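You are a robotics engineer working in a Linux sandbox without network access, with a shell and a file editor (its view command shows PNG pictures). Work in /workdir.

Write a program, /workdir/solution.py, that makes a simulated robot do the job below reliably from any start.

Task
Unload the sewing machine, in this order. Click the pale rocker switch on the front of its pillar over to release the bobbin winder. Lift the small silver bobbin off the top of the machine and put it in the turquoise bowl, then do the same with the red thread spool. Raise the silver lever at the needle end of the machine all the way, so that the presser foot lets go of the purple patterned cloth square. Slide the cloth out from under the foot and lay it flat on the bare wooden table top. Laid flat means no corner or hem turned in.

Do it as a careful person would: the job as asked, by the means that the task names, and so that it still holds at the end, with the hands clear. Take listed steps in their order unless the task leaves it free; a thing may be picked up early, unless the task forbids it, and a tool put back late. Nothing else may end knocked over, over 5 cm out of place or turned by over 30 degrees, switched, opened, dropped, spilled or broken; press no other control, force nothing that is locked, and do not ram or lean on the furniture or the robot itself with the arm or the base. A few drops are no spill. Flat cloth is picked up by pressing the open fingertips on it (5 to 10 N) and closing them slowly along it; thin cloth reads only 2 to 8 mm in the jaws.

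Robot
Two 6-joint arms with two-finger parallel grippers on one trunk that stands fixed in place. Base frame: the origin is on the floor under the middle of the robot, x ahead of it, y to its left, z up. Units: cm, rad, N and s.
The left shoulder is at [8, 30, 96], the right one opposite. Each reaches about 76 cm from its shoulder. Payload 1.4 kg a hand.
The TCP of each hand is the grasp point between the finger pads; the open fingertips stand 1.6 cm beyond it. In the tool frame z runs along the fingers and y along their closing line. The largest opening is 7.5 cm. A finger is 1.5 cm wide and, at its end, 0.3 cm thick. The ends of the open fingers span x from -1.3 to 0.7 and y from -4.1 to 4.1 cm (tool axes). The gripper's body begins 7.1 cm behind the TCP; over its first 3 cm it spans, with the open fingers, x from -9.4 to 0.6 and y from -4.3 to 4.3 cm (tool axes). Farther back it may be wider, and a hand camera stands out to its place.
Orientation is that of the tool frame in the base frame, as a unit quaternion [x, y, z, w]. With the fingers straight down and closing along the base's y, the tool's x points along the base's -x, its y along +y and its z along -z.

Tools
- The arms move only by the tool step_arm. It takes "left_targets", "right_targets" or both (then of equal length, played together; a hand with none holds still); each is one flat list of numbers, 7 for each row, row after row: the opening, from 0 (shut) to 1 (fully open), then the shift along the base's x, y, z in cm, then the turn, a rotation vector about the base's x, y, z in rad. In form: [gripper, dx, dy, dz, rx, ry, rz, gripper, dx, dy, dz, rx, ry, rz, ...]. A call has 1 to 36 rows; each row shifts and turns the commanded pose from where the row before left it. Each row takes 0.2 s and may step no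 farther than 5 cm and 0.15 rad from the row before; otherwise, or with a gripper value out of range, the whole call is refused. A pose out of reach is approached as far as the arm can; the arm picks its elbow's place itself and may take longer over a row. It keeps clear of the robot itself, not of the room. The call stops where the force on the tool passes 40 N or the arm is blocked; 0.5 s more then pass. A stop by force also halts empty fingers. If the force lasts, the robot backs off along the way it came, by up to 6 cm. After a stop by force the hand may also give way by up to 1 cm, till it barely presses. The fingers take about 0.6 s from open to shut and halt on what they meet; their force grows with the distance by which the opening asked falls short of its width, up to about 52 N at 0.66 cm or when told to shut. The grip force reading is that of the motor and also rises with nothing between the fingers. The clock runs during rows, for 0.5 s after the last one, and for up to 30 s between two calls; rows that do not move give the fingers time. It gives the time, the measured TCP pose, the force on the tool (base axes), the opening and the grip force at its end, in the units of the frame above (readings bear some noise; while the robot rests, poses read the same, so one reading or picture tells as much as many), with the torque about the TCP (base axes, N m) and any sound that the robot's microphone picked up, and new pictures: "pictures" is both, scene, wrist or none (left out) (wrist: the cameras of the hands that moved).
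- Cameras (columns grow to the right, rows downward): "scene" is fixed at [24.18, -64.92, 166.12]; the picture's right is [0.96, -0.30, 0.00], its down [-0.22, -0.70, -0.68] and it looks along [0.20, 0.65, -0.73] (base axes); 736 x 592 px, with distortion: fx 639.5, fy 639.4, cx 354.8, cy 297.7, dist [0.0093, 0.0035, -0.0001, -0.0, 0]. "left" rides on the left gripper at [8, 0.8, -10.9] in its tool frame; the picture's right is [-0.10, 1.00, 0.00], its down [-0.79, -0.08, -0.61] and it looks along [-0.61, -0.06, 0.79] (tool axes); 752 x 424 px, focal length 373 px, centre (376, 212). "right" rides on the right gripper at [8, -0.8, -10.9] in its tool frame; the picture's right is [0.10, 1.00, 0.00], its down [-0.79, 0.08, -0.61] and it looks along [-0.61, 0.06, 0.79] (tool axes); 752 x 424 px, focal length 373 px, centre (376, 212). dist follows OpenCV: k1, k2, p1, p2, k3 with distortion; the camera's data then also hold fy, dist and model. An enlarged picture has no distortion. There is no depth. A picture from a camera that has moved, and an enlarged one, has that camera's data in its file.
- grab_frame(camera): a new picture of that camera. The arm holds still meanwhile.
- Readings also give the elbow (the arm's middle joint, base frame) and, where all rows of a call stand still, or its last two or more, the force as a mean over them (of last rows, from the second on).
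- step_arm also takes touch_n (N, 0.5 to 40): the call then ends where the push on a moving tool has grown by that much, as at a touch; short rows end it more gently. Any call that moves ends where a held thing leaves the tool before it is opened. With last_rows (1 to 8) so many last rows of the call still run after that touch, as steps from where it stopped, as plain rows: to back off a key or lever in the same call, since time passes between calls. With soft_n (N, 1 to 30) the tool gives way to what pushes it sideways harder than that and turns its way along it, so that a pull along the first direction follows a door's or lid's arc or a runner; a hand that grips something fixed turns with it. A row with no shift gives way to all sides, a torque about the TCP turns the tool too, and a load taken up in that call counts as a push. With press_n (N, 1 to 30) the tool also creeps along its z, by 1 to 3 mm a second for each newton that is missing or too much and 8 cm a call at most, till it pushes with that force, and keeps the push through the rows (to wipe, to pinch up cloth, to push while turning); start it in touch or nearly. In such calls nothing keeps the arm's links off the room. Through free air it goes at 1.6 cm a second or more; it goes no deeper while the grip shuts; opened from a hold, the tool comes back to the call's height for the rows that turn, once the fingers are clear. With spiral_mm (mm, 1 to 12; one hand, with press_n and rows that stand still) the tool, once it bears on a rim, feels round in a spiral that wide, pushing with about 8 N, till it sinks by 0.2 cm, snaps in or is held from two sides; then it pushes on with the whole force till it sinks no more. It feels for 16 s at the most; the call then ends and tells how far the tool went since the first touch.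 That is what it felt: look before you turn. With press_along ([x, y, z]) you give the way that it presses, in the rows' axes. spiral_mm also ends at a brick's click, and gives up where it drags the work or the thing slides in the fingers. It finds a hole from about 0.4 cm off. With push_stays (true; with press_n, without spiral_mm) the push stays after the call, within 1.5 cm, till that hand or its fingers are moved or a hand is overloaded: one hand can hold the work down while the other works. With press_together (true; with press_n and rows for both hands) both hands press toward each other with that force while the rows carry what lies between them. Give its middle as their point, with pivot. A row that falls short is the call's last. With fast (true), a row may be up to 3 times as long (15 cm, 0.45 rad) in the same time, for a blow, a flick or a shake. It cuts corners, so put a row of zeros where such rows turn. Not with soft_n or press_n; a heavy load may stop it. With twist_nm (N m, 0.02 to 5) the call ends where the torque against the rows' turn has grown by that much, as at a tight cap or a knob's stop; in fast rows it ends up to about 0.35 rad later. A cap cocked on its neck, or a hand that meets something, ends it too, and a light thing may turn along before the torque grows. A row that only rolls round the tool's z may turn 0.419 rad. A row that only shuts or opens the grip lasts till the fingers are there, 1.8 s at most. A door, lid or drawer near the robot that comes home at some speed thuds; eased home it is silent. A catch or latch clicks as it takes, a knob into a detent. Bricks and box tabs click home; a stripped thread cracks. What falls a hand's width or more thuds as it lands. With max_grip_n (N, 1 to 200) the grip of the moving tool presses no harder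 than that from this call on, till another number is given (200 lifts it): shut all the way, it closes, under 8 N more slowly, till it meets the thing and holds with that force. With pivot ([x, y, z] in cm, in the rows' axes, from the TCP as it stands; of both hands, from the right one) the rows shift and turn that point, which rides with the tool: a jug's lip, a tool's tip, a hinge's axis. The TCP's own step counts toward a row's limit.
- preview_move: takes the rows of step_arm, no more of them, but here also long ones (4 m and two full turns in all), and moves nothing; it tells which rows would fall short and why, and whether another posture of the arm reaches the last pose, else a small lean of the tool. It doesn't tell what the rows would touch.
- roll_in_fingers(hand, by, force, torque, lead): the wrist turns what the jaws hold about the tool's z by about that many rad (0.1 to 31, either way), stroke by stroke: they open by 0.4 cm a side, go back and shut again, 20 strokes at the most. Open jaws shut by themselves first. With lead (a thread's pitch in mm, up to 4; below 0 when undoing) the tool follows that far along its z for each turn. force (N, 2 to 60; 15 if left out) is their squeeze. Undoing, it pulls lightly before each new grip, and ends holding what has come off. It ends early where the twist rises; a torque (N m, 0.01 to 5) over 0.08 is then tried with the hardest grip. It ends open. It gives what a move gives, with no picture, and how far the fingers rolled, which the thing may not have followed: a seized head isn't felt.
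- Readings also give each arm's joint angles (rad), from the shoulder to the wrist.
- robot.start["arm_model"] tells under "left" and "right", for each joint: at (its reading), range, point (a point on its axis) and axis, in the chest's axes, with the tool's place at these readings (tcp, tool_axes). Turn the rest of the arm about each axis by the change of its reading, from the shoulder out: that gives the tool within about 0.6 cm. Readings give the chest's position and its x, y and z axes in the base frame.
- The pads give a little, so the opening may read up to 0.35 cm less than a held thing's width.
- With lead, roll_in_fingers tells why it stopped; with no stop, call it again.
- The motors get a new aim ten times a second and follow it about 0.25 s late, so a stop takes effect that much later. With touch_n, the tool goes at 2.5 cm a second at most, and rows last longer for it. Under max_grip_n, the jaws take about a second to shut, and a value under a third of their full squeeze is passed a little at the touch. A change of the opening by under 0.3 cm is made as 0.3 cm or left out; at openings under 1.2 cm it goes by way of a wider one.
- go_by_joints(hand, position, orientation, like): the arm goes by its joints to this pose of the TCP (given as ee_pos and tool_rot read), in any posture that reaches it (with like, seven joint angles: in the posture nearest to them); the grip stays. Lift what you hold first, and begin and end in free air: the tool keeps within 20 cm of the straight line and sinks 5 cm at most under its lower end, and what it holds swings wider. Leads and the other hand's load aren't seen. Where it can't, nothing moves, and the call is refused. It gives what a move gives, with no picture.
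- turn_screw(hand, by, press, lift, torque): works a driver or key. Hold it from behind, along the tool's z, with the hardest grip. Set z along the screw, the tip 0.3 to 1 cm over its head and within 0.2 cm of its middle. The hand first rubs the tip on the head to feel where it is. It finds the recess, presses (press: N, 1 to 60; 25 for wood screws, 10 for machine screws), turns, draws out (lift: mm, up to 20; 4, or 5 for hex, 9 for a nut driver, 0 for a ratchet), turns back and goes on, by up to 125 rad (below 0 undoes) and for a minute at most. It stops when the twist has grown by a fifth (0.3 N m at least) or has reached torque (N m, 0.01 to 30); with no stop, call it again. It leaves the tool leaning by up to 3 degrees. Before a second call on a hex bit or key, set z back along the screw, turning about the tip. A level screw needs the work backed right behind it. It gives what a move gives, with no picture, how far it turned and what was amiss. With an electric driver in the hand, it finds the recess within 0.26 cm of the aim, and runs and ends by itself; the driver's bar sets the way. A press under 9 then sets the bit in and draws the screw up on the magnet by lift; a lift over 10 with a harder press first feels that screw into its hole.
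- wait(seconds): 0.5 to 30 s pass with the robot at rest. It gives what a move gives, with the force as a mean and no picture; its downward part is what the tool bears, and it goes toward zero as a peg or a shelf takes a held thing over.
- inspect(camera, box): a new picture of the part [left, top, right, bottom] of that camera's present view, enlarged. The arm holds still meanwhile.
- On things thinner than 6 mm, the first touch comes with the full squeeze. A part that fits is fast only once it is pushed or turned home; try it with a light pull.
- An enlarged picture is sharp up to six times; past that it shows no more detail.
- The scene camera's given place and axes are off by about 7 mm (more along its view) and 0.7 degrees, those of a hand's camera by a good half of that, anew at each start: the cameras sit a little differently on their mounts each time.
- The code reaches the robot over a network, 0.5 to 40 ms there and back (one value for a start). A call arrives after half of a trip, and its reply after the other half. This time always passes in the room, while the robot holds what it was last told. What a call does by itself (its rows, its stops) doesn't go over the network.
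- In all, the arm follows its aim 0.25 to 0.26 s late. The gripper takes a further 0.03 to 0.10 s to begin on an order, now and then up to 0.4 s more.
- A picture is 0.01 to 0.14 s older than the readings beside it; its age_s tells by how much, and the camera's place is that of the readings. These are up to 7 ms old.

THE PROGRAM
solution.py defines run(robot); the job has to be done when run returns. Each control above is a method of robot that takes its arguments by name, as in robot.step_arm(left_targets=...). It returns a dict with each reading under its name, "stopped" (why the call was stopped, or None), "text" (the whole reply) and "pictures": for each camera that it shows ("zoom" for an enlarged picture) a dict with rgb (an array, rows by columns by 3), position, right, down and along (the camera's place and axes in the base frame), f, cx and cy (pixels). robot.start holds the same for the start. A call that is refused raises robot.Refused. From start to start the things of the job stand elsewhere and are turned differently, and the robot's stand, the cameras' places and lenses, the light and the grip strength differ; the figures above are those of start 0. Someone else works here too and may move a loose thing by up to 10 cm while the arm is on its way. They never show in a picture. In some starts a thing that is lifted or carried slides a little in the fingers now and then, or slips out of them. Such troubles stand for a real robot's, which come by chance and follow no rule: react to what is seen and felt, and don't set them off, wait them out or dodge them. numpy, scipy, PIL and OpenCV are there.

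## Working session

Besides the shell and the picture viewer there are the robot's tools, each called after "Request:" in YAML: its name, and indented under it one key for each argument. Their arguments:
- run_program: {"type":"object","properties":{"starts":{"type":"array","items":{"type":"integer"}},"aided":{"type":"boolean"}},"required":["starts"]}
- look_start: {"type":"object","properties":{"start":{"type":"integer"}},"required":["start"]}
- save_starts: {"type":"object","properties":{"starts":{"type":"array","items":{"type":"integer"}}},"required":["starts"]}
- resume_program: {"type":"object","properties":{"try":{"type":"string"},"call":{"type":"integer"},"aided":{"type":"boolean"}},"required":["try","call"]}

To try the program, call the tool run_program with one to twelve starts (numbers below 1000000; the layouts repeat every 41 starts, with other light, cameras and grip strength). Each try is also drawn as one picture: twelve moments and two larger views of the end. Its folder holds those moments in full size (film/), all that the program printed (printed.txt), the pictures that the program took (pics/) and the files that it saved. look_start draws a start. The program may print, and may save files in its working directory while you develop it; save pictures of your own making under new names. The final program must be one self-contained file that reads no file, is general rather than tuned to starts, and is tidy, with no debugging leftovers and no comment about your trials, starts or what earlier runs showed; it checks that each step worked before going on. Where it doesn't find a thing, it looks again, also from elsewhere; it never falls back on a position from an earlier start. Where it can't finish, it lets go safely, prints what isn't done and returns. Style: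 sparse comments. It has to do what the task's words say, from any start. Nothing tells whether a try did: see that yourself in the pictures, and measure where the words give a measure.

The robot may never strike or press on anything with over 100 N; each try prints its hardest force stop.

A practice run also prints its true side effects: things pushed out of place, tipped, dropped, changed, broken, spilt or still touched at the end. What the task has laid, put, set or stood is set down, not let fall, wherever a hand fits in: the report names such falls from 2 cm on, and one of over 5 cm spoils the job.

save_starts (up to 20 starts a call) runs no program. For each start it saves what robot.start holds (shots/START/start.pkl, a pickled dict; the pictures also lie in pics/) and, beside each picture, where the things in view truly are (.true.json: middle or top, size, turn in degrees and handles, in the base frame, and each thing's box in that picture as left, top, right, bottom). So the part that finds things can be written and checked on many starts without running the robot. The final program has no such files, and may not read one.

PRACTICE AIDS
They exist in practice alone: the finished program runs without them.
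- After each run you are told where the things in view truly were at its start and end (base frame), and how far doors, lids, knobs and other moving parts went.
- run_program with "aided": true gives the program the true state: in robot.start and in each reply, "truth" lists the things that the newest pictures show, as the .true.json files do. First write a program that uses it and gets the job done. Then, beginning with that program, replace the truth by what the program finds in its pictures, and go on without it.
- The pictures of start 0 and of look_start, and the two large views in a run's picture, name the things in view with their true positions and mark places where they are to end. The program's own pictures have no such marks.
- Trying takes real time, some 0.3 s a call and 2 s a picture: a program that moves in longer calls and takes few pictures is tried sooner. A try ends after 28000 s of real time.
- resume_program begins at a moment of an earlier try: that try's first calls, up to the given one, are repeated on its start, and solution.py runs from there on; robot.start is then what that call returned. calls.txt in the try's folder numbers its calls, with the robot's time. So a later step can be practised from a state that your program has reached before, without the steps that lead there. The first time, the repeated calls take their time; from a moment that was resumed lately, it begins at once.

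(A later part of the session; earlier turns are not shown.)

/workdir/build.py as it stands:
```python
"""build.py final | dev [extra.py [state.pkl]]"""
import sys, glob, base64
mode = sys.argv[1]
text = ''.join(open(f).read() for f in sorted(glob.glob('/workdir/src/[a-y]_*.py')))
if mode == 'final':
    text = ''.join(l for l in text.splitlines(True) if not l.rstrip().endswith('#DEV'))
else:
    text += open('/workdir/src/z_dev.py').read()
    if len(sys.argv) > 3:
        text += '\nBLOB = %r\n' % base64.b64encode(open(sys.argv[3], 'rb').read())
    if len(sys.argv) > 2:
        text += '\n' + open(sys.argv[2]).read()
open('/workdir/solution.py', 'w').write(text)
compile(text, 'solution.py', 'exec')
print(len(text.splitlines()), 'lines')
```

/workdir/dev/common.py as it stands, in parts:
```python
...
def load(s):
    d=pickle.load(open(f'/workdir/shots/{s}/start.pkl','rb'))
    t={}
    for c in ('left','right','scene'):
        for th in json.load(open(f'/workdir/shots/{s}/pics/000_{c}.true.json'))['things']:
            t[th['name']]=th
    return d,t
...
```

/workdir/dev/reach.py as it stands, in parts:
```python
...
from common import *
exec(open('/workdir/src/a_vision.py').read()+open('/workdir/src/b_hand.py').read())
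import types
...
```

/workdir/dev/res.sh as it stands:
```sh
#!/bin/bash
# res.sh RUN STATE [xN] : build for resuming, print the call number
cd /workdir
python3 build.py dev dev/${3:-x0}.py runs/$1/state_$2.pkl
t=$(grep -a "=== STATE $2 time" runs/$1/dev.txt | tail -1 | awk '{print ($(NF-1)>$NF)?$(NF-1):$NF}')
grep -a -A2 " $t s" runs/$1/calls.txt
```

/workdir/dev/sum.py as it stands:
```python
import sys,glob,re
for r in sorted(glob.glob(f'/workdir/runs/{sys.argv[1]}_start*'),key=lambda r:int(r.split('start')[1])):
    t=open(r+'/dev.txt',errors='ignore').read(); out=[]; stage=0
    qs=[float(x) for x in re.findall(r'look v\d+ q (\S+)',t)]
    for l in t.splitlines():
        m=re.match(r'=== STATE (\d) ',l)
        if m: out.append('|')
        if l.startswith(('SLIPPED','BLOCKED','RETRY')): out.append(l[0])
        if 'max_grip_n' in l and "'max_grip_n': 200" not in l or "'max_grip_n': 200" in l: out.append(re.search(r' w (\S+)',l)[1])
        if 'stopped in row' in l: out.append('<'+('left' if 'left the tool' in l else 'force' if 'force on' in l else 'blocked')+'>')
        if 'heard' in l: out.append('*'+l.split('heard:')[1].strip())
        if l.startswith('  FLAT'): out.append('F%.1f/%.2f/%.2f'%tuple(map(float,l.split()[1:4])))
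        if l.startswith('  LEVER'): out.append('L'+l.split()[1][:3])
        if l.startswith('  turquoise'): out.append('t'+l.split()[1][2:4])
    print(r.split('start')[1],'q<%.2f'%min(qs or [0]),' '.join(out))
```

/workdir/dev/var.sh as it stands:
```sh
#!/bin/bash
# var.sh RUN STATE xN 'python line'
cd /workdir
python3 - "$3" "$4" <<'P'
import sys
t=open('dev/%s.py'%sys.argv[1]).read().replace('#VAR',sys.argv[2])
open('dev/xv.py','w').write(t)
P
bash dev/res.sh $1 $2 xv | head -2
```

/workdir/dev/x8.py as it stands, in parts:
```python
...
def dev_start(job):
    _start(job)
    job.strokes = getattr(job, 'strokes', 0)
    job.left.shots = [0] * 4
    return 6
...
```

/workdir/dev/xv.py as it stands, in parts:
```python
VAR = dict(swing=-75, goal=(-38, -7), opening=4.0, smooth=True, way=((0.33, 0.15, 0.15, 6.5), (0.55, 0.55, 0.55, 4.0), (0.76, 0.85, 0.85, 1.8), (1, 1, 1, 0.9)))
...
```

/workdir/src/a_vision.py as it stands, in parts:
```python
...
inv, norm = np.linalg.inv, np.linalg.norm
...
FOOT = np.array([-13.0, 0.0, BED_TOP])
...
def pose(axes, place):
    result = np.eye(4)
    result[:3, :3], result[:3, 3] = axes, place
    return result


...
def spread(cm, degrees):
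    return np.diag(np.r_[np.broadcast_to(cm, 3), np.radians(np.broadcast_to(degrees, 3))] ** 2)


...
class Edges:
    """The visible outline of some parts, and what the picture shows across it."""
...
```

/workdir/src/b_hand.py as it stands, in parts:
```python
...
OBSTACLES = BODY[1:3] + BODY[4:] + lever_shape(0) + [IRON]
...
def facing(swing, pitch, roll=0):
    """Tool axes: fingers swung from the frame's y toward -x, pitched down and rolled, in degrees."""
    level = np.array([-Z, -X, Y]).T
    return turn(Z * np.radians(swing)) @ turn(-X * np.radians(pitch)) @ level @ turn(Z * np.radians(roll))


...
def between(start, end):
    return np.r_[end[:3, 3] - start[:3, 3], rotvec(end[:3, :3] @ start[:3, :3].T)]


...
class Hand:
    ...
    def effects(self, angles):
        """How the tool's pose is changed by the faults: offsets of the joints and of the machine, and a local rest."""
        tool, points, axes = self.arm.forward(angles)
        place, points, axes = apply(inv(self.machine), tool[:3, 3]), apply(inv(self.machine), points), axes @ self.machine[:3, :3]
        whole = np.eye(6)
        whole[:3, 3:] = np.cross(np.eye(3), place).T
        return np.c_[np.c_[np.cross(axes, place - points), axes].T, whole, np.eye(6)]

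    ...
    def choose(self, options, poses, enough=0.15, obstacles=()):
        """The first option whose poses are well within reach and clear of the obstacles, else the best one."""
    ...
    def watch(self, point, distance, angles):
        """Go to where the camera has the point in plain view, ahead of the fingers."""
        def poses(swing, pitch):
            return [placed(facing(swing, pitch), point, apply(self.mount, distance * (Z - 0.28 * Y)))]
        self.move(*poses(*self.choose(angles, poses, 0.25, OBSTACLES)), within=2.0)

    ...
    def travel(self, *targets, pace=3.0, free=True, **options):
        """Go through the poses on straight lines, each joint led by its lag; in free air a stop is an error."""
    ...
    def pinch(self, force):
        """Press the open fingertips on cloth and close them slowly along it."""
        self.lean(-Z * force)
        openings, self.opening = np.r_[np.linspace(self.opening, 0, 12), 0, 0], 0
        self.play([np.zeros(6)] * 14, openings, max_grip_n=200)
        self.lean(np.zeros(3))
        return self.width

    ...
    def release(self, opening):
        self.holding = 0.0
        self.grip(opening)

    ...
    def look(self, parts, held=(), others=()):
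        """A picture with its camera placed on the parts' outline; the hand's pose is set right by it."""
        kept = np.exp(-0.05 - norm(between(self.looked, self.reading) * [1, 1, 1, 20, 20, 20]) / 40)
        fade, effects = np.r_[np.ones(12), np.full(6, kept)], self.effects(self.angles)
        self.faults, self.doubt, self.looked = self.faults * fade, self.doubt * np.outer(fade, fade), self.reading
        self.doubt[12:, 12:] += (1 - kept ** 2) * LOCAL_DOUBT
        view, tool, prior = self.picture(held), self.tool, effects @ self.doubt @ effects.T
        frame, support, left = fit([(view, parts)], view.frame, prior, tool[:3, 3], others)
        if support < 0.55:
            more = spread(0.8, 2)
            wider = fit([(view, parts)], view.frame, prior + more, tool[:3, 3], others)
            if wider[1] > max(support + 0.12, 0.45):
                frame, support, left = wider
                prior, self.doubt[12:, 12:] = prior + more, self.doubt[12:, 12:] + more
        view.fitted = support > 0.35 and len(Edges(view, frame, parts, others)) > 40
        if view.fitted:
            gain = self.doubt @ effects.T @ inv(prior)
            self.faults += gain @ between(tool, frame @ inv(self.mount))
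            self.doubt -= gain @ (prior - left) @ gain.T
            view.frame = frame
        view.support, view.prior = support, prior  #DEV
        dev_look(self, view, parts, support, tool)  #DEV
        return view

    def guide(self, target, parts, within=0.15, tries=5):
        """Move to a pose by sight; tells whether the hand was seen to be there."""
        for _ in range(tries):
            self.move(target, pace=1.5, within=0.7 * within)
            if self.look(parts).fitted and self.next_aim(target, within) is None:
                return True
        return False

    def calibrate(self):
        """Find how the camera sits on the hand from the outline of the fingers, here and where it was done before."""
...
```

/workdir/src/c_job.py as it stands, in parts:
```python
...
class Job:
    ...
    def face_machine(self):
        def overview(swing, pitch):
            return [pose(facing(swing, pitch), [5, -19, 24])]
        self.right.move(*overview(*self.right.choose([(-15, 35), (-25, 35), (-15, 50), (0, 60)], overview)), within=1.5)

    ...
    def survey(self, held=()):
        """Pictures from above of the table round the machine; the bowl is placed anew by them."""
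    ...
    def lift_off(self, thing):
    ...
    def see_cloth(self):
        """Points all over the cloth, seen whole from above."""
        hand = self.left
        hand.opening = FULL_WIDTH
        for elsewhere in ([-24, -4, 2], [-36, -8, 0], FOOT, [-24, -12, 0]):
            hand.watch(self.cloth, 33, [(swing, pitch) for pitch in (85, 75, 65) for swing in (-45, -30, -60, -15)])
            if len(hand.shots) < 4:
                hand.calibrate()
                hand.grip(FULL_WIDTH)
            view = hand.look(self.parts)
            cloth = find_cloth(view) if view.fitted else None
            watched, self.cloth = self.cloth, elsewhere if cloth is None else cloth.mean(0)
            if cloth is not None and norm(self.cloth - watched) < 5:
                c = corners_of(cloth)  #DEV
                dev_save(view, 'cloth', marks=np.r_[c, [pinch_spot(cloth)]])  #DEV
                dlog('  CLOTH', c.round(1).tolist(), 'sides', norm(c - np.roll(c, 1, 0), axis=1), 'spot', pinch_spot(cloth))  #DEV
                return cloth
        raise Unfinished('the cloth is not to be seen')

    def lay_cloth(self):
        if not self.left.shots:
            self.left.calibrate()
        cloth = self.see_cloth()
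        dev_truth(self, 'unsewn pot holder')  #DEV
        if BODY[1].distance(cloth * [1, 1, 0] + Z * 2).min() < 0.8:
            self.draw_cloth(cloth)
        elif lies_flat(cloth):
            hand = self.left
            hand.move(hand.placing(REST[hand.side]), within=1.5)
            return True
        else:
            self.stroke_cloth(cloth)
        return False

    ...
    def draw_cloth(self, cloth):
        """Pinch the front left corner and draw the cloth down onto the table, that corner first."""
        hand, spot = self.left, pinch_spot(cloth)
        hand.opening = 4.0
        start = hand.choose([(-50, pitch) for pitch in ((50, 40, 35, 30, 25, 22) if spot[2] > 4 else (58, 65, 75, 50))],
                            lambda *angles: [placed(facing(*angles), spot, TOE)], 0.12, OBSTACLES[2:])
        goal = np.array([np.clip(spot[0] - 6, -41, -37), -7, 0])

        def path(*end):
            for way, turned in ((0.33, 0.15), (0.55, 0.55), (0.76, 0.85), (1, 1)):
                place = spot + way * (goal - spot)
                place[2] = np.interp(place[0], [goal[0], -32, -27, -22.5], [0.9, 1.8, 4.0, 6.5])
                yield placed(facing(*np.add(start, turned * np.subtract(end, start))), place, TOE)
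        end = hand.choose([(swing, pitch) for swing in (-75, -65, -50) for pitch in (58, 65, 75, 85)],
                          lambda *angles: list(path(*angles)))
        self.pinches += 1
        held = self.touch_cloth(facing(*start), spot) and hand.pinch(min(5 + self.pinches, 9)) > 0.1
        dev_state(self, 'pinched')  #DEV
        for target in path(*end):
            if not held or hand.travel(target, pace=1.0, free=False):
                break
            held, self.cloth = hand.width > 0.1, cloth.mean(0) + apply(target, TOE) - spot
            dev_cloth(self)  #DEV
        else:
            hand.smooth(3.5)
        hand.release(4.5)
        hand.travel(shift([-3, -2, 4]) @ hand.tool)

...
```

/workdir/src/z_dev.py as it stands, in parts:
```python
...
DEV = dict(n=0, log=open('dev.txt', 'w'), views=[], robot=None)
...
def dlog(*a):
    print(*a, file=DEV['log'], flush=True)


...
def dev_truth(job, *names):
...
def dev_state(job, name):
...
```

View /workdir/view/a.png

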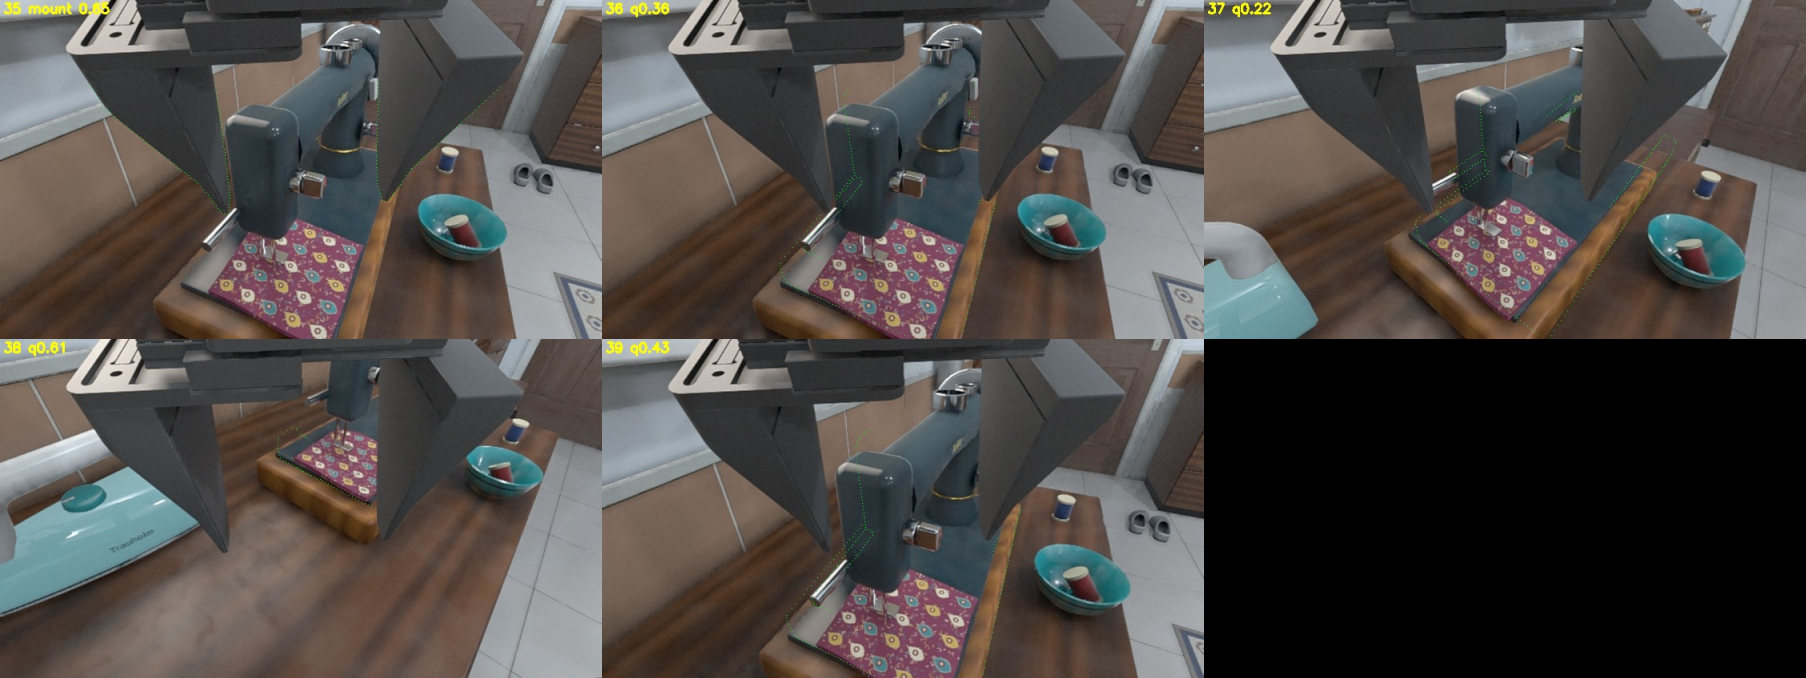

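```bash
cd /workdir && python3 - <<'E'
p='src/b_hand.py'; t=open(p).read()
t=t.replace('''        view.fitted = support > 0.35 and len(Edges(view, frame, parts, others)) > 40
        if view.fitted:
            gain = self.doubt @ effects.T @ inv(prior)
            self.faults += gain @ between(tool, frame @ inv(self.mount))
''','''        change = between(tool, frame @ inv(self.mount))
        view.fitted = support > min(0.3 + 0.2 * norm(change[:3]), 0.55) and len(Edges(view, frame, parts, others)) > 40
        if view.fitted:
            gain = self.doubt @ effects.T @ inv(prior)
            self.faults += gain @ change
''')
t=t.replace('''    def guide(self, target''','''    def learn_from(self, other):
        """Take over what the other hand has found of the machine's true place."""
        self.faults[6:12], self.doubt[6:12, 6:12] = other.faults[6:12], other.doubt[6:12, 6:12] + spread(0.5, 0.3)

    def guide(self, target''')
t=t.replace("self.choose(angles, poses, 0.25, OBSTACLES)","self.choose(angles, poses, 0.2, OBSTACLES)")
open(p,'w').write(t)
p='src/c_job.py'; t=open(p).read()
t=t.replace('''        if not self.left.shots:
            self.left.calibrate()
''','''        if not self.left.shots:
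            self.left.learn_from(self.right)
            self.left.calibrate()
''')
t=t.replace('''        for elsewhere in ([-24, -4, 2], [-36, -8, 0], FOOT, [-24, -12, 0]):
            hand.watch(self.cloth, 33, [(swing, pitch) for pitch in (85, 75, 65) for swing in (-45, -30, -60, -15)])
''','''        for swing, elsewhere in ((-30, [-24, -4, 2]), (-10, [-36, -8, 0]), (-45, FOOT), (0, [-24, -12, 0]), (-20, FOOT), (-30, FOOT)):
            hand.watch(self.cloth, 36, [(swing + more, pitch) for pitch in (85, 75, 65) for more in (0, -15)])
''')
t=t.replace("hand.pinch(min(5 + self.pinches, 9))","hand.pinch(min(7 + self.pinches, 10))")
open(p,'w').write(t)
E
cat > dev/t26.py <<'E'
from lib import *
for s in range(100,110):
    try:
        a=pickle.load(open('/workdir/runs/037_start%d/state_7.pkl'%s,'rb'))['hands']
    except Exception: continue
    print(s,*[np.r_[a[k]['faults'][6:9],np.degrees(a[k]['faults'][9:12])].round(1) for k in('right','left')], np.sqrt(np.diag(a['right']['doubt'])[6:9]).round(1))
E
cd dev; python3 t26.py; cd ..; bash dev/res.sh 037_start103 6 x0
```

```text
100 [-0.7 -0.5  0.4 -0.1 -0.3 -0.5] [-0.7  0.4 -0.2  0.  -0.  -0.3] [0.8 0.3 0.4]
101 [ 0.5 -1.4  0.2 -0.1 -0.3  0.2] [ 0.2 -1.2  0.1  0.2  0.1  0.3] [0.8 0.4 0.4]
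102 [ 0.5  0.8  0.4  0.  -0.3  0.4] [-0.2  0.2 -0.1  0.1  0.   0.1] [0.9 0.4 0.4]
104 [ 0.6  0.8 -0.1 -0.1 -0.  -0.2] [ 1.3  0.9 -0.3  0.2  0.  -0.5] [0.8 0.3 0.4]
105 [-0.4  0.   0.4  0.   0.   0.3] [-0.3 -0.2 -0.   0.1  0.1  0.2] [0.8 0.3 0.4]
106 [-1.2 -3.1  0.6  0.  -0.2  0.4] [ 0.3 -1.4 -0.2  0.1  0.   0.4] [0.8 0.3 0.4]
107 [ 2.4  0.4  0.3 -0.3 -0.3  0.4] [ 0.9  0.3 -0.2  0.   0.   0.5] [0.9 0.4 0.5]
108 [-1.4 -0.1  0.4 -0.1  0.   1. ] [-0.2  0.5 -0.2  0.  -0.   0.4] [0.8 0.5 0.5]
109 [ 1.2 -1.1  0.2 -0.1 -0.1 -0.6] [ 1.5  0.8 -0.4  0.2  0.  -0.3] [0.8 0.5 0.4]
1367 lines
99 137.2 s step_arm
100 138.4 s step_arm
101 138.4 s grab_frame
```

```bash
cd /workdir && python3 - <<'E'
p='src/b_hand.py'; t=open(p).read()
a=t.index("    def learn_from"); b=t.index("    def guide(")
open(p,'w').write(t[:a]+t[b:])
p='src/c_job.py'; t=open(p).read()
open(p,'w').write(t.replace("            self.left.learn_from(self.right)\n",""))
E
bash dev/res.sh 037_start103 6 x0
```

```text
1362 lines
99 137.2 s step_arm
100 138.4 s step_arm
101 138.4 s grab_frame
```

Request:
resume_program:
  try: "037_start103"
  call: 99

```text
start 103: the program ran to its end; ended at 192 s after 34 calls; force stops 0; side effects: none; picture: runs/038_start103/film.png
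truly, at the start (base frame, cm): bobbin winder clutch middle [62.8, -15.0, 95.0], turned to 16.0 degrees (shut 0.0, open 16.0); bobbin middle [66.8, -13.1, 101.2], turned -135.0 degrees; turquoise bowl middle [47.7, -21.1, 78.5], turned 29.0 degrees; red thread spool middle [61.5, -7.8, 102.4], turned -135.0 degrees; presser foot lever middle [46.3, 9.1, 90.3], turned to 50.0 degrees (shut 0.0, open 50.0); unsewn pot holder middle [48.2, 3.2, 81.8], its own corners [[38.8, 3.6, 81.9], [47.7, -5.6, 81.8], [57.2, 2.8, 81.8], [48.4, 12.0, 81.8]], 100% lying open; mending table top [33.2, 21.9, 76.0], turned -45.0 degrees; iron heat dial middle [37.8, 35.7, 83.9], turned to 0.0 degrees (shut 0.0, open 270.0); iron middle [36.8, 36.8, 83.6], turned -45.0 degrees; blue thread spool middle [63.6, -35.4, 78.2], turned -135.0 degrees; stitch length knob middle [62.4, -15.4, 89.0], turned to 0.0 degrees (shut 0.0, open 180.0); iron cord middle [25.3, 59.9, 80.9]; presser foot middle [49.2, 5.4, 83.7], slid to 1.2 (shut 0.0, open 1.2); thread tension knob middle [45.7, 2.6, 94.5], turned to 0.0 degrees (shut 0.0, open 240.0); sewing machine middle [58.0, -4.2, 88.7], turned -45.0 degrees; sewing machine flywheel middle [70.4, -16.6, 96.5], turned to -0.0 degrees (shut 0.0, open 360.0)
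truly, at the end (base frame, cm): bobbin winder clutch middle [62.8, -15.0, 95.1], turned to 0.0 degrees (shut 0.0, open 16.0); bobbin middle [48.4, -21.0, 77.4], turned -78.0 degrees; turquoise bowl middle [47.7, -21.1, 78.5], turned 29.0 degrees; red thread spool middle [46.7, -21.2, 79.0], turned -129.0 degrees; presser foot lever middle [45.8, 9.7, 92.0], turned to 0.0 degrees (shut 0.0, open 50.0); unsewn pot holder middle [31.4, 15.2, 76.4], its own corners [[23.6, 20.4, 76.6], [26.4, 8.1, 76.3], [38.8, 10.1, 76.3], [36.0, 22.4, 76.3]], 100% lying open; mending table top [33.2, 21.9, 76.0], turned -45.0 degrees; iron heat dial middle [37.8, 35.7, 83.9], turned to 0.0 degrees (shut 0.0, open 270.0); iron middle [36.8, 36.8, 83.6], turned -45.0 degrees; iron plug middle [27.4, 67.0, 99.0], turned -45.0 degrees; iron cord middle [25.3, 59.9, 80.9]; thread tension knob middle [45.7, 2.6, 94.5], turned to 0.0 degrees (shut 0.0, open 240.0); presser foot middle [49.2, 5.4, 84.9], slid to 0.0 (shut 0.0, open 1.2)
truly, parts that move: bobbin winder clutch turns from 0 (shut) to 16 (open) degrees: 16 at the start, -0 to 16 on the way, 0 at the end; presser foot lever turns from 0 (shut) to 50 (open) degrees: 50 at the start, -0 to 50 on the way, 0 at the end; iron heat dial turns from 0 (shut) to 270 (open) degrees: 0 at the start, 0 to 0 on the way, 0 at the end; stitch length knob turns from 0 (shut) to 180 (open) degrees: 0 at the start, 0 to 0 on the way, 0 at the end; presser foot slides from 0 (shut) to 12 (open) mm: 12 at the start, -0 to 12 on the way, 0 at the end; thread tension knob turns from 0 (shut) to 240 (open) degrees: 0 at the start, 0 to 0 on the way, 0 at the end; sewing machine flywheel turns from 0 (shut) to 360 (open) degrees: -0 at the start, -0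 to -0 on the way, 0 at the end; thread drawer slides from 0 (shut) to 328 (open) mm: 0 at the start, 0 to 0 on the way, 0 at the end
```

```bash
cd /workdir; python3 dev/sum.py 038; grep -a -E "look|CLOTH" runs/038*/dev.txt | sed 's/joints.*at/at/' | cut -c1-150
```

```text
103 q<0.72 0.43 R F0.7/0.93/1.10 |
  look v5 q 0.89 moved [ 0.75 -2.62  0.46] at [-20.32 -15.91  24.89]
  CLOTH [[-6.7, -8.5, 6.2], [-5.5, 3.7, 6.2], [-18.2, 4.4, 6.2], [-18.9, -8.5, 6.2]] sides [12.22 12.28 12.71 12.9 ] spot [-15.45  -5.49   6.2 ]
  look v8 q 0.82 moved [-1.03  0.16  0.36] at [-18.61  -7.1   10.5 ]
  look v9 q 0.72 moved [-0.07  0.14 -0.02] at [-16.16  -6.08   8.39]
  look v10 q 0.99 moved [ 0.07 -0.11  0.15] at [-43.35 -13.18  22.44]
  CLOTH [[-34.4, 3.0, 0.7], [-41.7, -7.1, 0.7], [-31.3, -13.5, 0.7], [-24.0, -3.8, 0.7]] sides [12.46 12.48 12.29 12.15] spot [-37.44  -6.24   0.7 ]
```

```bash
cd /workdir && cat > dev/x9.py <<'E'
DROPS = [(6, -12, 30), (4, -14, 20)]
#VAR
def run(robot):
    job = Job(robot)
    dev_start(job)
    hand = job.right
    for thing, at in zip((Bobbin, Spool), DROPS):
        job.lift_off(thing)
        hand.travel(pose(facing(-20, 10 if at[2] > 22 else 45), at))
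        hand.release(thing.width + 1.5)
        robot.wait(seconds=3)
        hand.travel(pose(facing(-20, 30), [5, -16, 30]))
        dev_state(job, 'lost_' + thing.name)
        views = job.survey()
        dlog('SURVEY', thing.name, DEV['n'])
        dev_truth(job, 'bobbin', 'red thread spool')
        job.face_machine()
E
bash dev/var.sh 037_start102 3 x9 ''
```

```text
1378 lines
28 39.9 s step_arm
```

Request:
resume_program:
  try: "037_start102"
  call: 28
  aided: true

```text
start 102: the program ran to its end; ended at 118 s after 60 calls; force stops 0; side effects: spool on the floor; bobbin was dropped, not set down; bobbin was let fall 29 cm into its place; picture: runs/039_start102/film.png
truly, at the start (base frame, cm): bobbin winder clutch middle [69.9, -15.0, 95.0], turned to 16.0 degrees (shut 0.0, open 16.0); bobbin middle [73.9, -13.1, 101.2], turned -135.0 degrees; turquoise bowl middle [57.1, -23.5, 78.5], turned -48.0 degrees; red thread spool middle [68.6, -7.8, 102.4], turned -135.0 degrees; presser foot lever middle [53.4, 9.1, 90.3], turned to 50.0 degrees (shut 0.0, open 50.0); unsewn pot holder middle [55.2, 3.2, 81.8], its own corners [[45.9, 3.6, 81.9], [54.7, -5.6, 81.8], [64.3, 2.8, 81.8], [55.5, 12.0, 81.8]], 100% lying open; mending table top [40.3, 21.9, 76.0], turned -45.0 degrees; iron heat dial middle [44.9, 35.7, 83.9], turned to 0.0 degrees (shut 0.0, open 270.0); iron middle [43.8, 36.8, 83.6], turned -45.0 degrees; presser foot middle [56.3, 5.4, 83.7], slid to 1.2 (shut 0.0, open 1.2); thread tension knob middle [52.8, 2.6, 94.5], turned to 0.0 degrees (shut 0.0, open 240.0); iron cord middle [32.4, 59.9, 80.9]; blue thread spool middle [70.7, -35.4, 78.2], turned -135.0 degrees; stitch length knob middle [69.4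, -15.4, 89.0], turned to 0.0 degrees (shut 0.0, open 180.0); sewing machine middle [65.1, -4.2, 88.7], turned -45.0 degrees; thread drawer middle [69.6, -23.8, 62.8], slid to 0.0 (shut 0.0, open 32.8)
truly, at the end (base frame, cm): bobbin winder clutch middle [69.9, -15.0, 95.1], turned to 0.0 degrees (shut 0.0, open 16.0); bobbin middle [60.2, -17.5, 76.6], turned -114.0 degrees; turquoise bowl middle [57.1, -23.5, 78.5], turned -48.0 degrees; presser foot lever middle [53.4, 9.1, 90.3], turned to 50.0 degrees (shut 0.0, open 50.0); unsewn pot holder middle [55.2, 3.2, 81.8], its own corners [[45.9, 3.6, 81.9], [54.8, -5.6, 81.8], [64.3, 2.8, 81.8], [55.5, 12.0, 81.8]], 100% lying open; mending table top [40.3, 21.9, 76.0], turned -45.0 degrees; stitch length knob middle [69.4, -15.4, 89.0], turned to 0.0 degrees (shut 0.0, open 180.0); sewing machine flywheel middle [77.4, -16.6, 96.5], turned to -0.0 degrees (shut 0.0, open 360.0); thread tension knob middle [52.8, 2.6, 94.5], turned to 0.0 degrees (shut 0.0, open 240.0); sewing machine middle [65.1, -4.2, 88.7], turned -45.0 degrees; sewing machine crank middle [82.0, -21.2, 91.2], turned to -0.0 degrees (shut 0.0, open 360.0); iron heat dial middle [44.9, 35.7, 83.9], turned to 0.0 degrees (shut 0.0, open 270.0); blue thread spool middle [70.7, -35.4, 78.2], turned -135.0 degrees; presser foot middle [56.3, 5.4, 83.7], slid to 1.2 (shut 0.0, open 1.2); iron middle [43.8, 36.8, 83.6], turned -45.0 degrees; iron cord middle [32.4, 59.9, 80.9]
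truly, parts that move: bobbin winder clutch turns from 0 (shut) to 16 (open) degrees: 16 at the start, 0 to 16 on the way, 0 at the end; presser foot lever turns from 0 (shut) to 50 (open) degrees: 50 at the start, 50 to 50 on the way, 50 at the end; iron heat dial turns from 0 (shut) to 270 (open) degrees: 0 at the start, 0 to 0 on the way, 0 at the end; presser foot slides from 0 (shut) to 12 (open) mm: 12 at the start, 12 to 12 on the way, 12 at the end; thread tension knob turns from 0 (shut) to 240 (open) degrees: 0 at the start, 0 to 0 on the way, 0 at the end; stitch length knob turns from 0 (shut) to 180 (open) degrees: 0 at the start, 0 to 0 on the way, 0 at the end; thread drawer slides from 0 (shut) to 328 (open) mm: 0 at the start, 0 to 0 on the way, 0 at the end; sewing machine flywheel turns from 0 (shut) to 360 (open) degrees: -0 at the start, -0 to -0 on the way, -0 at the end
```

```bash
cd /workdir; grep -a -E "SURVEY|TRUTH|heard" runs/039*/dev.txt | cut -c1-170; bash dev/var.sh 037_start104 3 x9 'DROPS = [(10, -17, 13), (2, -8, 29)]'
```

```text
  TRUTH bobbin [12.8   0.64 30.1 ] {'tilt': 6} 
t61.1 r 3 d [0. 0. 0.] 0  -> [  5.81 -12.43  30.64] pitch 9 w 3.5 g 0.0 F [0.28 0.43 0.7 ]  heard: thud
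SURVEY bobbin 9
  TRUTH bobbin [  5.94 -12.87   0.6 ] {'tilt': 0} 
  TRUTH red thread spool [ 5.02 -0.07 26.4 ] {'tilt': 0} 
  TRUTH red thread spool [ 5.3   0.35 31.3 ] {'tilt': 3} 
t102.4 r 3 d [0. 0. 0.] 0  -> [  3.82 -14.51  21.34] pitch 44 w 4.35 g 0.0 F [-0.21  0.21  0.7 ]  heard: thud
SURVEY spool 19
  TRUTH bobbin [  5.94 -12.87   0.6 ] {'tilt': 0} 
1378 lines
28 40.3 s step_arm
```

```bash
cd /workdir; for d in runs/*; do if grep -a -q -E "SLIPPED|left the tool|thud" $d/dev.txt 2>/dev/null; then echo "$d: $(grep -a -E "left the tool|thud" $d/dev.txt | grep -a "^t" | head -2 | cut -c1-210)"; fi; done; ls runs | sed 's/.*start//' | sort -n | uniq | tr '\n' ' '
```

```text
runs/016_start4: t65.4 r 5 d [-7.34 -3.53  3.9 ] 2  -> [10.33 -6.3  31.34] pitch 2 w 0.08 g 0.1 F [-2.2  -1.61 -1.1 ] stopped in row 3 (right hand): the held thing left the tool; the commanded pose is now the measured one
runs/025_start0: t142.1 r 1 d [0. 0. 0.] 0  -> [-16.82  -5.66   7.45] pitch 33 w 0.4 g 0.1 F [-0.51  1.48 -0.7 ] stopped in row 11 (right hand): the held thing left the tool; the commanded pose is now the measured one
runs/028_start23: t126.5 l 14 d [0. 0. 0.] 0 {'max_grip_n': 200} -> [-15.34  -6.38   7.27] pitch 36 w 1.09 g 1.1 F [-2.79 -0.82  0.6 ] stopped in row 9 (left hand): the held thing left the tool; the commanded pose is now the mea
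runs/030_start27: t64.8 r 17 d [-15.3  -13.63 -19.62] 68  -> [ 10.5  -15.94  21.78] pitch 35 w 0.0 g 42.7 F [-0.85 -0.57  0.6 ] stopped in row 10 (right hand): the held thing left the tool; the commanded pose is now the measured
runs/031_start27: t188.8 l 14 d [0. 0. 0.] 0 {'max_grip_n': 200} -> [-16.05  -5.93   7.4 ] pitch 25 w 0.4 g 0.0 F [-0.57  0.   -1.4 ] stopped in row 11 (left hand): the held thing left the tool; the commanded pose is now the mea
runs/032_start2: t191.4 l 14 d [0. 0. 0.] 0 {'max_grip_n': 200} -> [-38.42  -6.45   2.01] pitch 58 w 0.42 g 0.0 F [ 0.28  0.   -0.2 ] stopped in row 11 (left hand): the held thing left the tool; the commanded pose is now the me
runs/032_start3: t276.1 l 14 d [0. 0. 0.] 0 {'max_grip_n': 200} -> [-44.79  -6.3    1.89] pitch 76 w 1.32 g 0.9 F [-0.07 -0.35  1.4 ] stopped in row 8 (left hand): the held thing left the tool; the commanded pose is now the mea
runs/032_start5: t303.4 l 14 d [0. 0. 0.] 0 {'max_grip_n': 200} -> [-46.43  -6.31   2.08] pitch 86 w 1.19 g 0.0 F [-1.68 -1.71  2.6 ] stopped in row 10 (left hand): the held thing left the tool; the commanded pose is now the me
runs/032_start9: t204.8 l 14 d [0. 0. 0.] 0 {'max_grip_n': 200} -> [-38.57  -6.25   1.91] pitch 58 w 0.61 g 2.6 F [-0.   -0.28  0.2 ] stopped in row 10 (left hand): the held thing left the tool; the commanded pose is now the me
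t239.7 l 14 d [0. 0. 0.] 0 {'max_grip_n': 200} -> [-46.28  -7.55   1.7 ] pitch 59 w 0.72 g 1.2 F [-1.05  0.79  1.  ] stopped in row 10 (left hand): the held thing left the tool; the commanded pose is now the me
runs/039_start102: t61.1 r 3 d [0. 0. 0.] 0  -> [  5.81 -12.43  30.64] pitch 9 w 3.5 g 0.0 F [0.28 0.43 0.7 ]  heard: thud
t102.4 r 3 d [0. 0. 0.] 0  -> [  3.82 -14.51  21.34] pitch 44 w 4.35 g 0.0 F [-0.21  0.21  0.7 ]  heard: thud
0 1 2 3 4 5 6 7 8 9 10 11 14 23 27 30 40 100 101 102 103 104 105 106 107 108 109 
```

Request:
resume_program:
  try: "037_start104"
  call: 28
  aided: true

```text
start 104: the program ran to its end; ended at 112 s after 53 calls; force stops 0; side effects: spool on the floor; bobbin was dropped, not set down; bobbin was let fall 12 cm into its place; picture: runs/040_start104/film.png
truly, at the start (base frame, cm): bobbin winder clutch middle [62.8, -15.0, 95.0], turned to 16.0 degrees (shut 0.0, open 16.0); bobbin middle [66.8, -13.1, 101.2], turned -135.0 degrees; turquoise bowl middle [55.9, -28.3, 78.5], turned 48.0 degrees; red thread spool middle [61.5, -7.8, 102.4], turned -135.0 degrees; unsewn pot holder middle [48.2, 3.2, 81.8], its own corners [[38.8, 3.6, 81.9], [47.7, -5.6, 81.8], [57.2, 2.8, 81.8], [48.4, 12.0, 81.8]], 100% lying open; mending table top [33.2, 21.9, 76.0], turned -45.0 degrees; iron heat dial middle [37.8, 35.7, 83.9], turned to 0.0 degrees (shut 0.0, open 270.0); iron middle [36.8, 36.8, 83.6], turned -45.0 degrees; blue thread spool middle [63.6, -35.4, 78.2], turned -135.0 degrees; stitch length knob middle [62.4, -15.4, 89.0], turned to 0.0 degrees (shut 0.0, open 180.0); presser foot middle [49.2, 5.4, 83.7], slid to 1.2 (shut 0.0, open 1.2); iron cord middle [25.3, 59.9, 80.9]; thread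 tension knob middle [45.7, 2.6, 94.5], turned to 0.0 degrees (shut 0.0, open 240.0); sewing machine middle [58.0, -4.2, 88.7], turned -45.0 degrees; sewing machine flywheel middle [70.4, -16.6, 96.5], turned to -0.0 degrees (shut 0.0, open 360.0); thread drawer middle [62.5, -23.8, 62.8], slid to 0.0 (shut 0.0, open 32.8)
truly, at the end (base frame, cm): bobbin winder clutch middle [62.8, -15.0, 95.1], turned to 0.0 degrees (shut 0.0, open 16.0); bobbin middle [45.6, -26.7, 76.6], turned -14.0 degrees; turquoise bowl middle [55.9, -28.3, 78.5], turned 48.0 degrees; red thread spool middle [-11.7, -49.6, 1.8], turned -37.0 degrees; presser foot lever middle [46.3, 9.1, 90.3], turned to 50.0 degrees (shut 0.0, open 50.0); unsewn pot holder middle [48.2, 3.2, 81.8], its own corners [[38.8, 3.6, 81.9], [47.7, -5.6, 81.8], [57.2, 2.8, 81.8], [48.4, 12.0, 81.8]], 100% lying open; mending table top [33.2, 21.9, 76.0], turned -45.0 degrees; stitch length knob middle [62.4, -15.4, 89.0], turned to 0.0 degrees (shut 0.0, open 180.0); sewing machine flywheel middle [70.4, -16.6, 96.5], turned to 0.0 degrees (shut 0.0, open 360.0); iron heat dial middle [37.8, 35.7, 83.9], turned to 0.0 degrees (shut 0.0, open 270.0); thread tension knob middle [45.7, 2.6, 94.5], turned to 0.0 degrees (shut 0.0, open 240.0); sewing machine middle [58.0, -4.2, 88.7], turned -45.0 degrees; sewing machine crank middle [74.9, -21.2, 91.2], turned to 0.0 degrees (shut 0.0, open 360.0); iron middle [36.8, 36.8, 83.6], turned -45.0 degrees; blue thread spool middle [63.6, -35.4, 78.2], turned -135.0 degrees; presser foot middle [49.2, 5.4, 83.7], slid to 1.2 (shut 0.0, open 1.2)
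truly, parts that move: bobbin winder clutch turns from 0 (shut) to 16 (open) degrees: 16 at the start, -0 to 16 on the way, 0 at the end; iron heat dial turns from 0 (shut) to 270 (open) degrees: 0 at the start, 0 to 0 on the way, 0 at the end; stitch length knob turns from 0 (shut) to 180 (open) degrees: 0 at the start, 0 to 0 on the way, 0 at the end; presser foot slides from 0 (shut) to 12 (open) mm: 12 at the start, 12 to 12 on the way, 12 at the end; thread tension knob turns from 0 (shut) to 240 (open) degrees: 0 at the start, 0 to 0 on the way, 0 at the end; sewing machine flywheel turns from 0 (shut) to 360 (open) degrees: -0 at the start, -0 to -0 on the way, 0 at the end; thread drawer slides from 0 (shut) to 328 (open) mm: 0 at the start, 0 to 0 on the way, 0 at the end; sewing machine crank turns from 0 (shut) to 360 (open) degrees: -0 at the start, -0 to -0 on the way, 0 at the end
```

```bash
cd /workdir; grep -a -E "SURVEY|TRUTH" runs/040*/dev.txt | cut -c1-170; bash dev/var.sh 037_start108 3 x9 'DROPS = [(9, -6, 30), (-4, -15, 14)]'
```

```text
  TRUTH bobbin [12.8   0.49 30.2 ] {'tilt': 4} 
SURVEY bobbin 8
  TRUTH bobbin [  7.14 -24.68   0.6 ] {'tilt': 180} 
  TRUTH red thread spool [ 5.02 -0.07 26.4 ] {'tilt': 0} 
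  TRUTH red thread spool [ 5.3   0.64 32.1 ] {'tilt': 2} 
SURVEY spool 17
  TRUTH bobbin [  7.14 -24.68   0.6 ] {'tilt': 180} 
  TRUTH red thread spool [-17.18 -81.39 -74.2 ] {'tilt': 93} 
1378 lines
31 43.3 s step_arm
```

```bash
cd /workdir; ls; ls src dev; wc -l src/*.py; cat build.py
```

```text
build.py
dev
pics
runs
shots
solution.py
src
src_old1
start0
view
dev:
F.pkl
ba.pkl
ba.py
cl.sh
clear.py
common.py
fing0.py
head0.py
id1.py
id2.py
id3.py
id4.py
id5.py
joint.py
kin.py
lib.py
looks.pkl
looks.py
model0.py
pin.py
reach.py
res.sh
sheet.py
sum.py
t1.py
t10.py
t11.py
t12.py
t13.py
t14.py
t15.py
t16.py
t17.py
t18.py
t19.py
t2.py
t20.py
t21.py
t22.py
t23.py
t24.py
t25.py
t26.py
t3.py
t3b.py
t3c.py
t4.py
t5.py
t6.py
t7.py
t8.py
t9.py
v0.py
var.sh
x0.py
x1.py
x2.py
x3.py
x4.py
x5.py
x6.py
x7.py
x8.py
x9.py
xv.py
zs.py

src:
a_vision.py
b_hand.py
c_job.py
z_dev.py
  537 src/a_vision.py
  333 src/b_hand.py
  364 src/c_job.py
  124 src/z_dev.py
 1358 total
"""build.py final | dev [extra.py [state.pkl]]"""
import sys, glob, base64
mode = sys.argv[1]
text = ''.join(open(f).read() for f in sorted(glob.glob('/workdir/src/[a-y]_*.py')))
if mode == 'final':
    text = ''.join(l for l in text.splitlines(True) if not l.rstrip().endswith('#DEV'))
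else:
    text += open('/workdir/src/z_dev.py').read()
    if len(sys.argv) > 3:
        text += '\nBLOB = %r\n' % base64.b64encode(open(sys.argv[3], 'rb').read())
    if len(sys.argv) > 2:
        text += '\n' + open(sys.argv[2]).read()
open('/workdir/solution.py', 'w').write(text)
compile(text, 'solution.py', 'exec')
print(len(text.splitlines()), 'lines')
```

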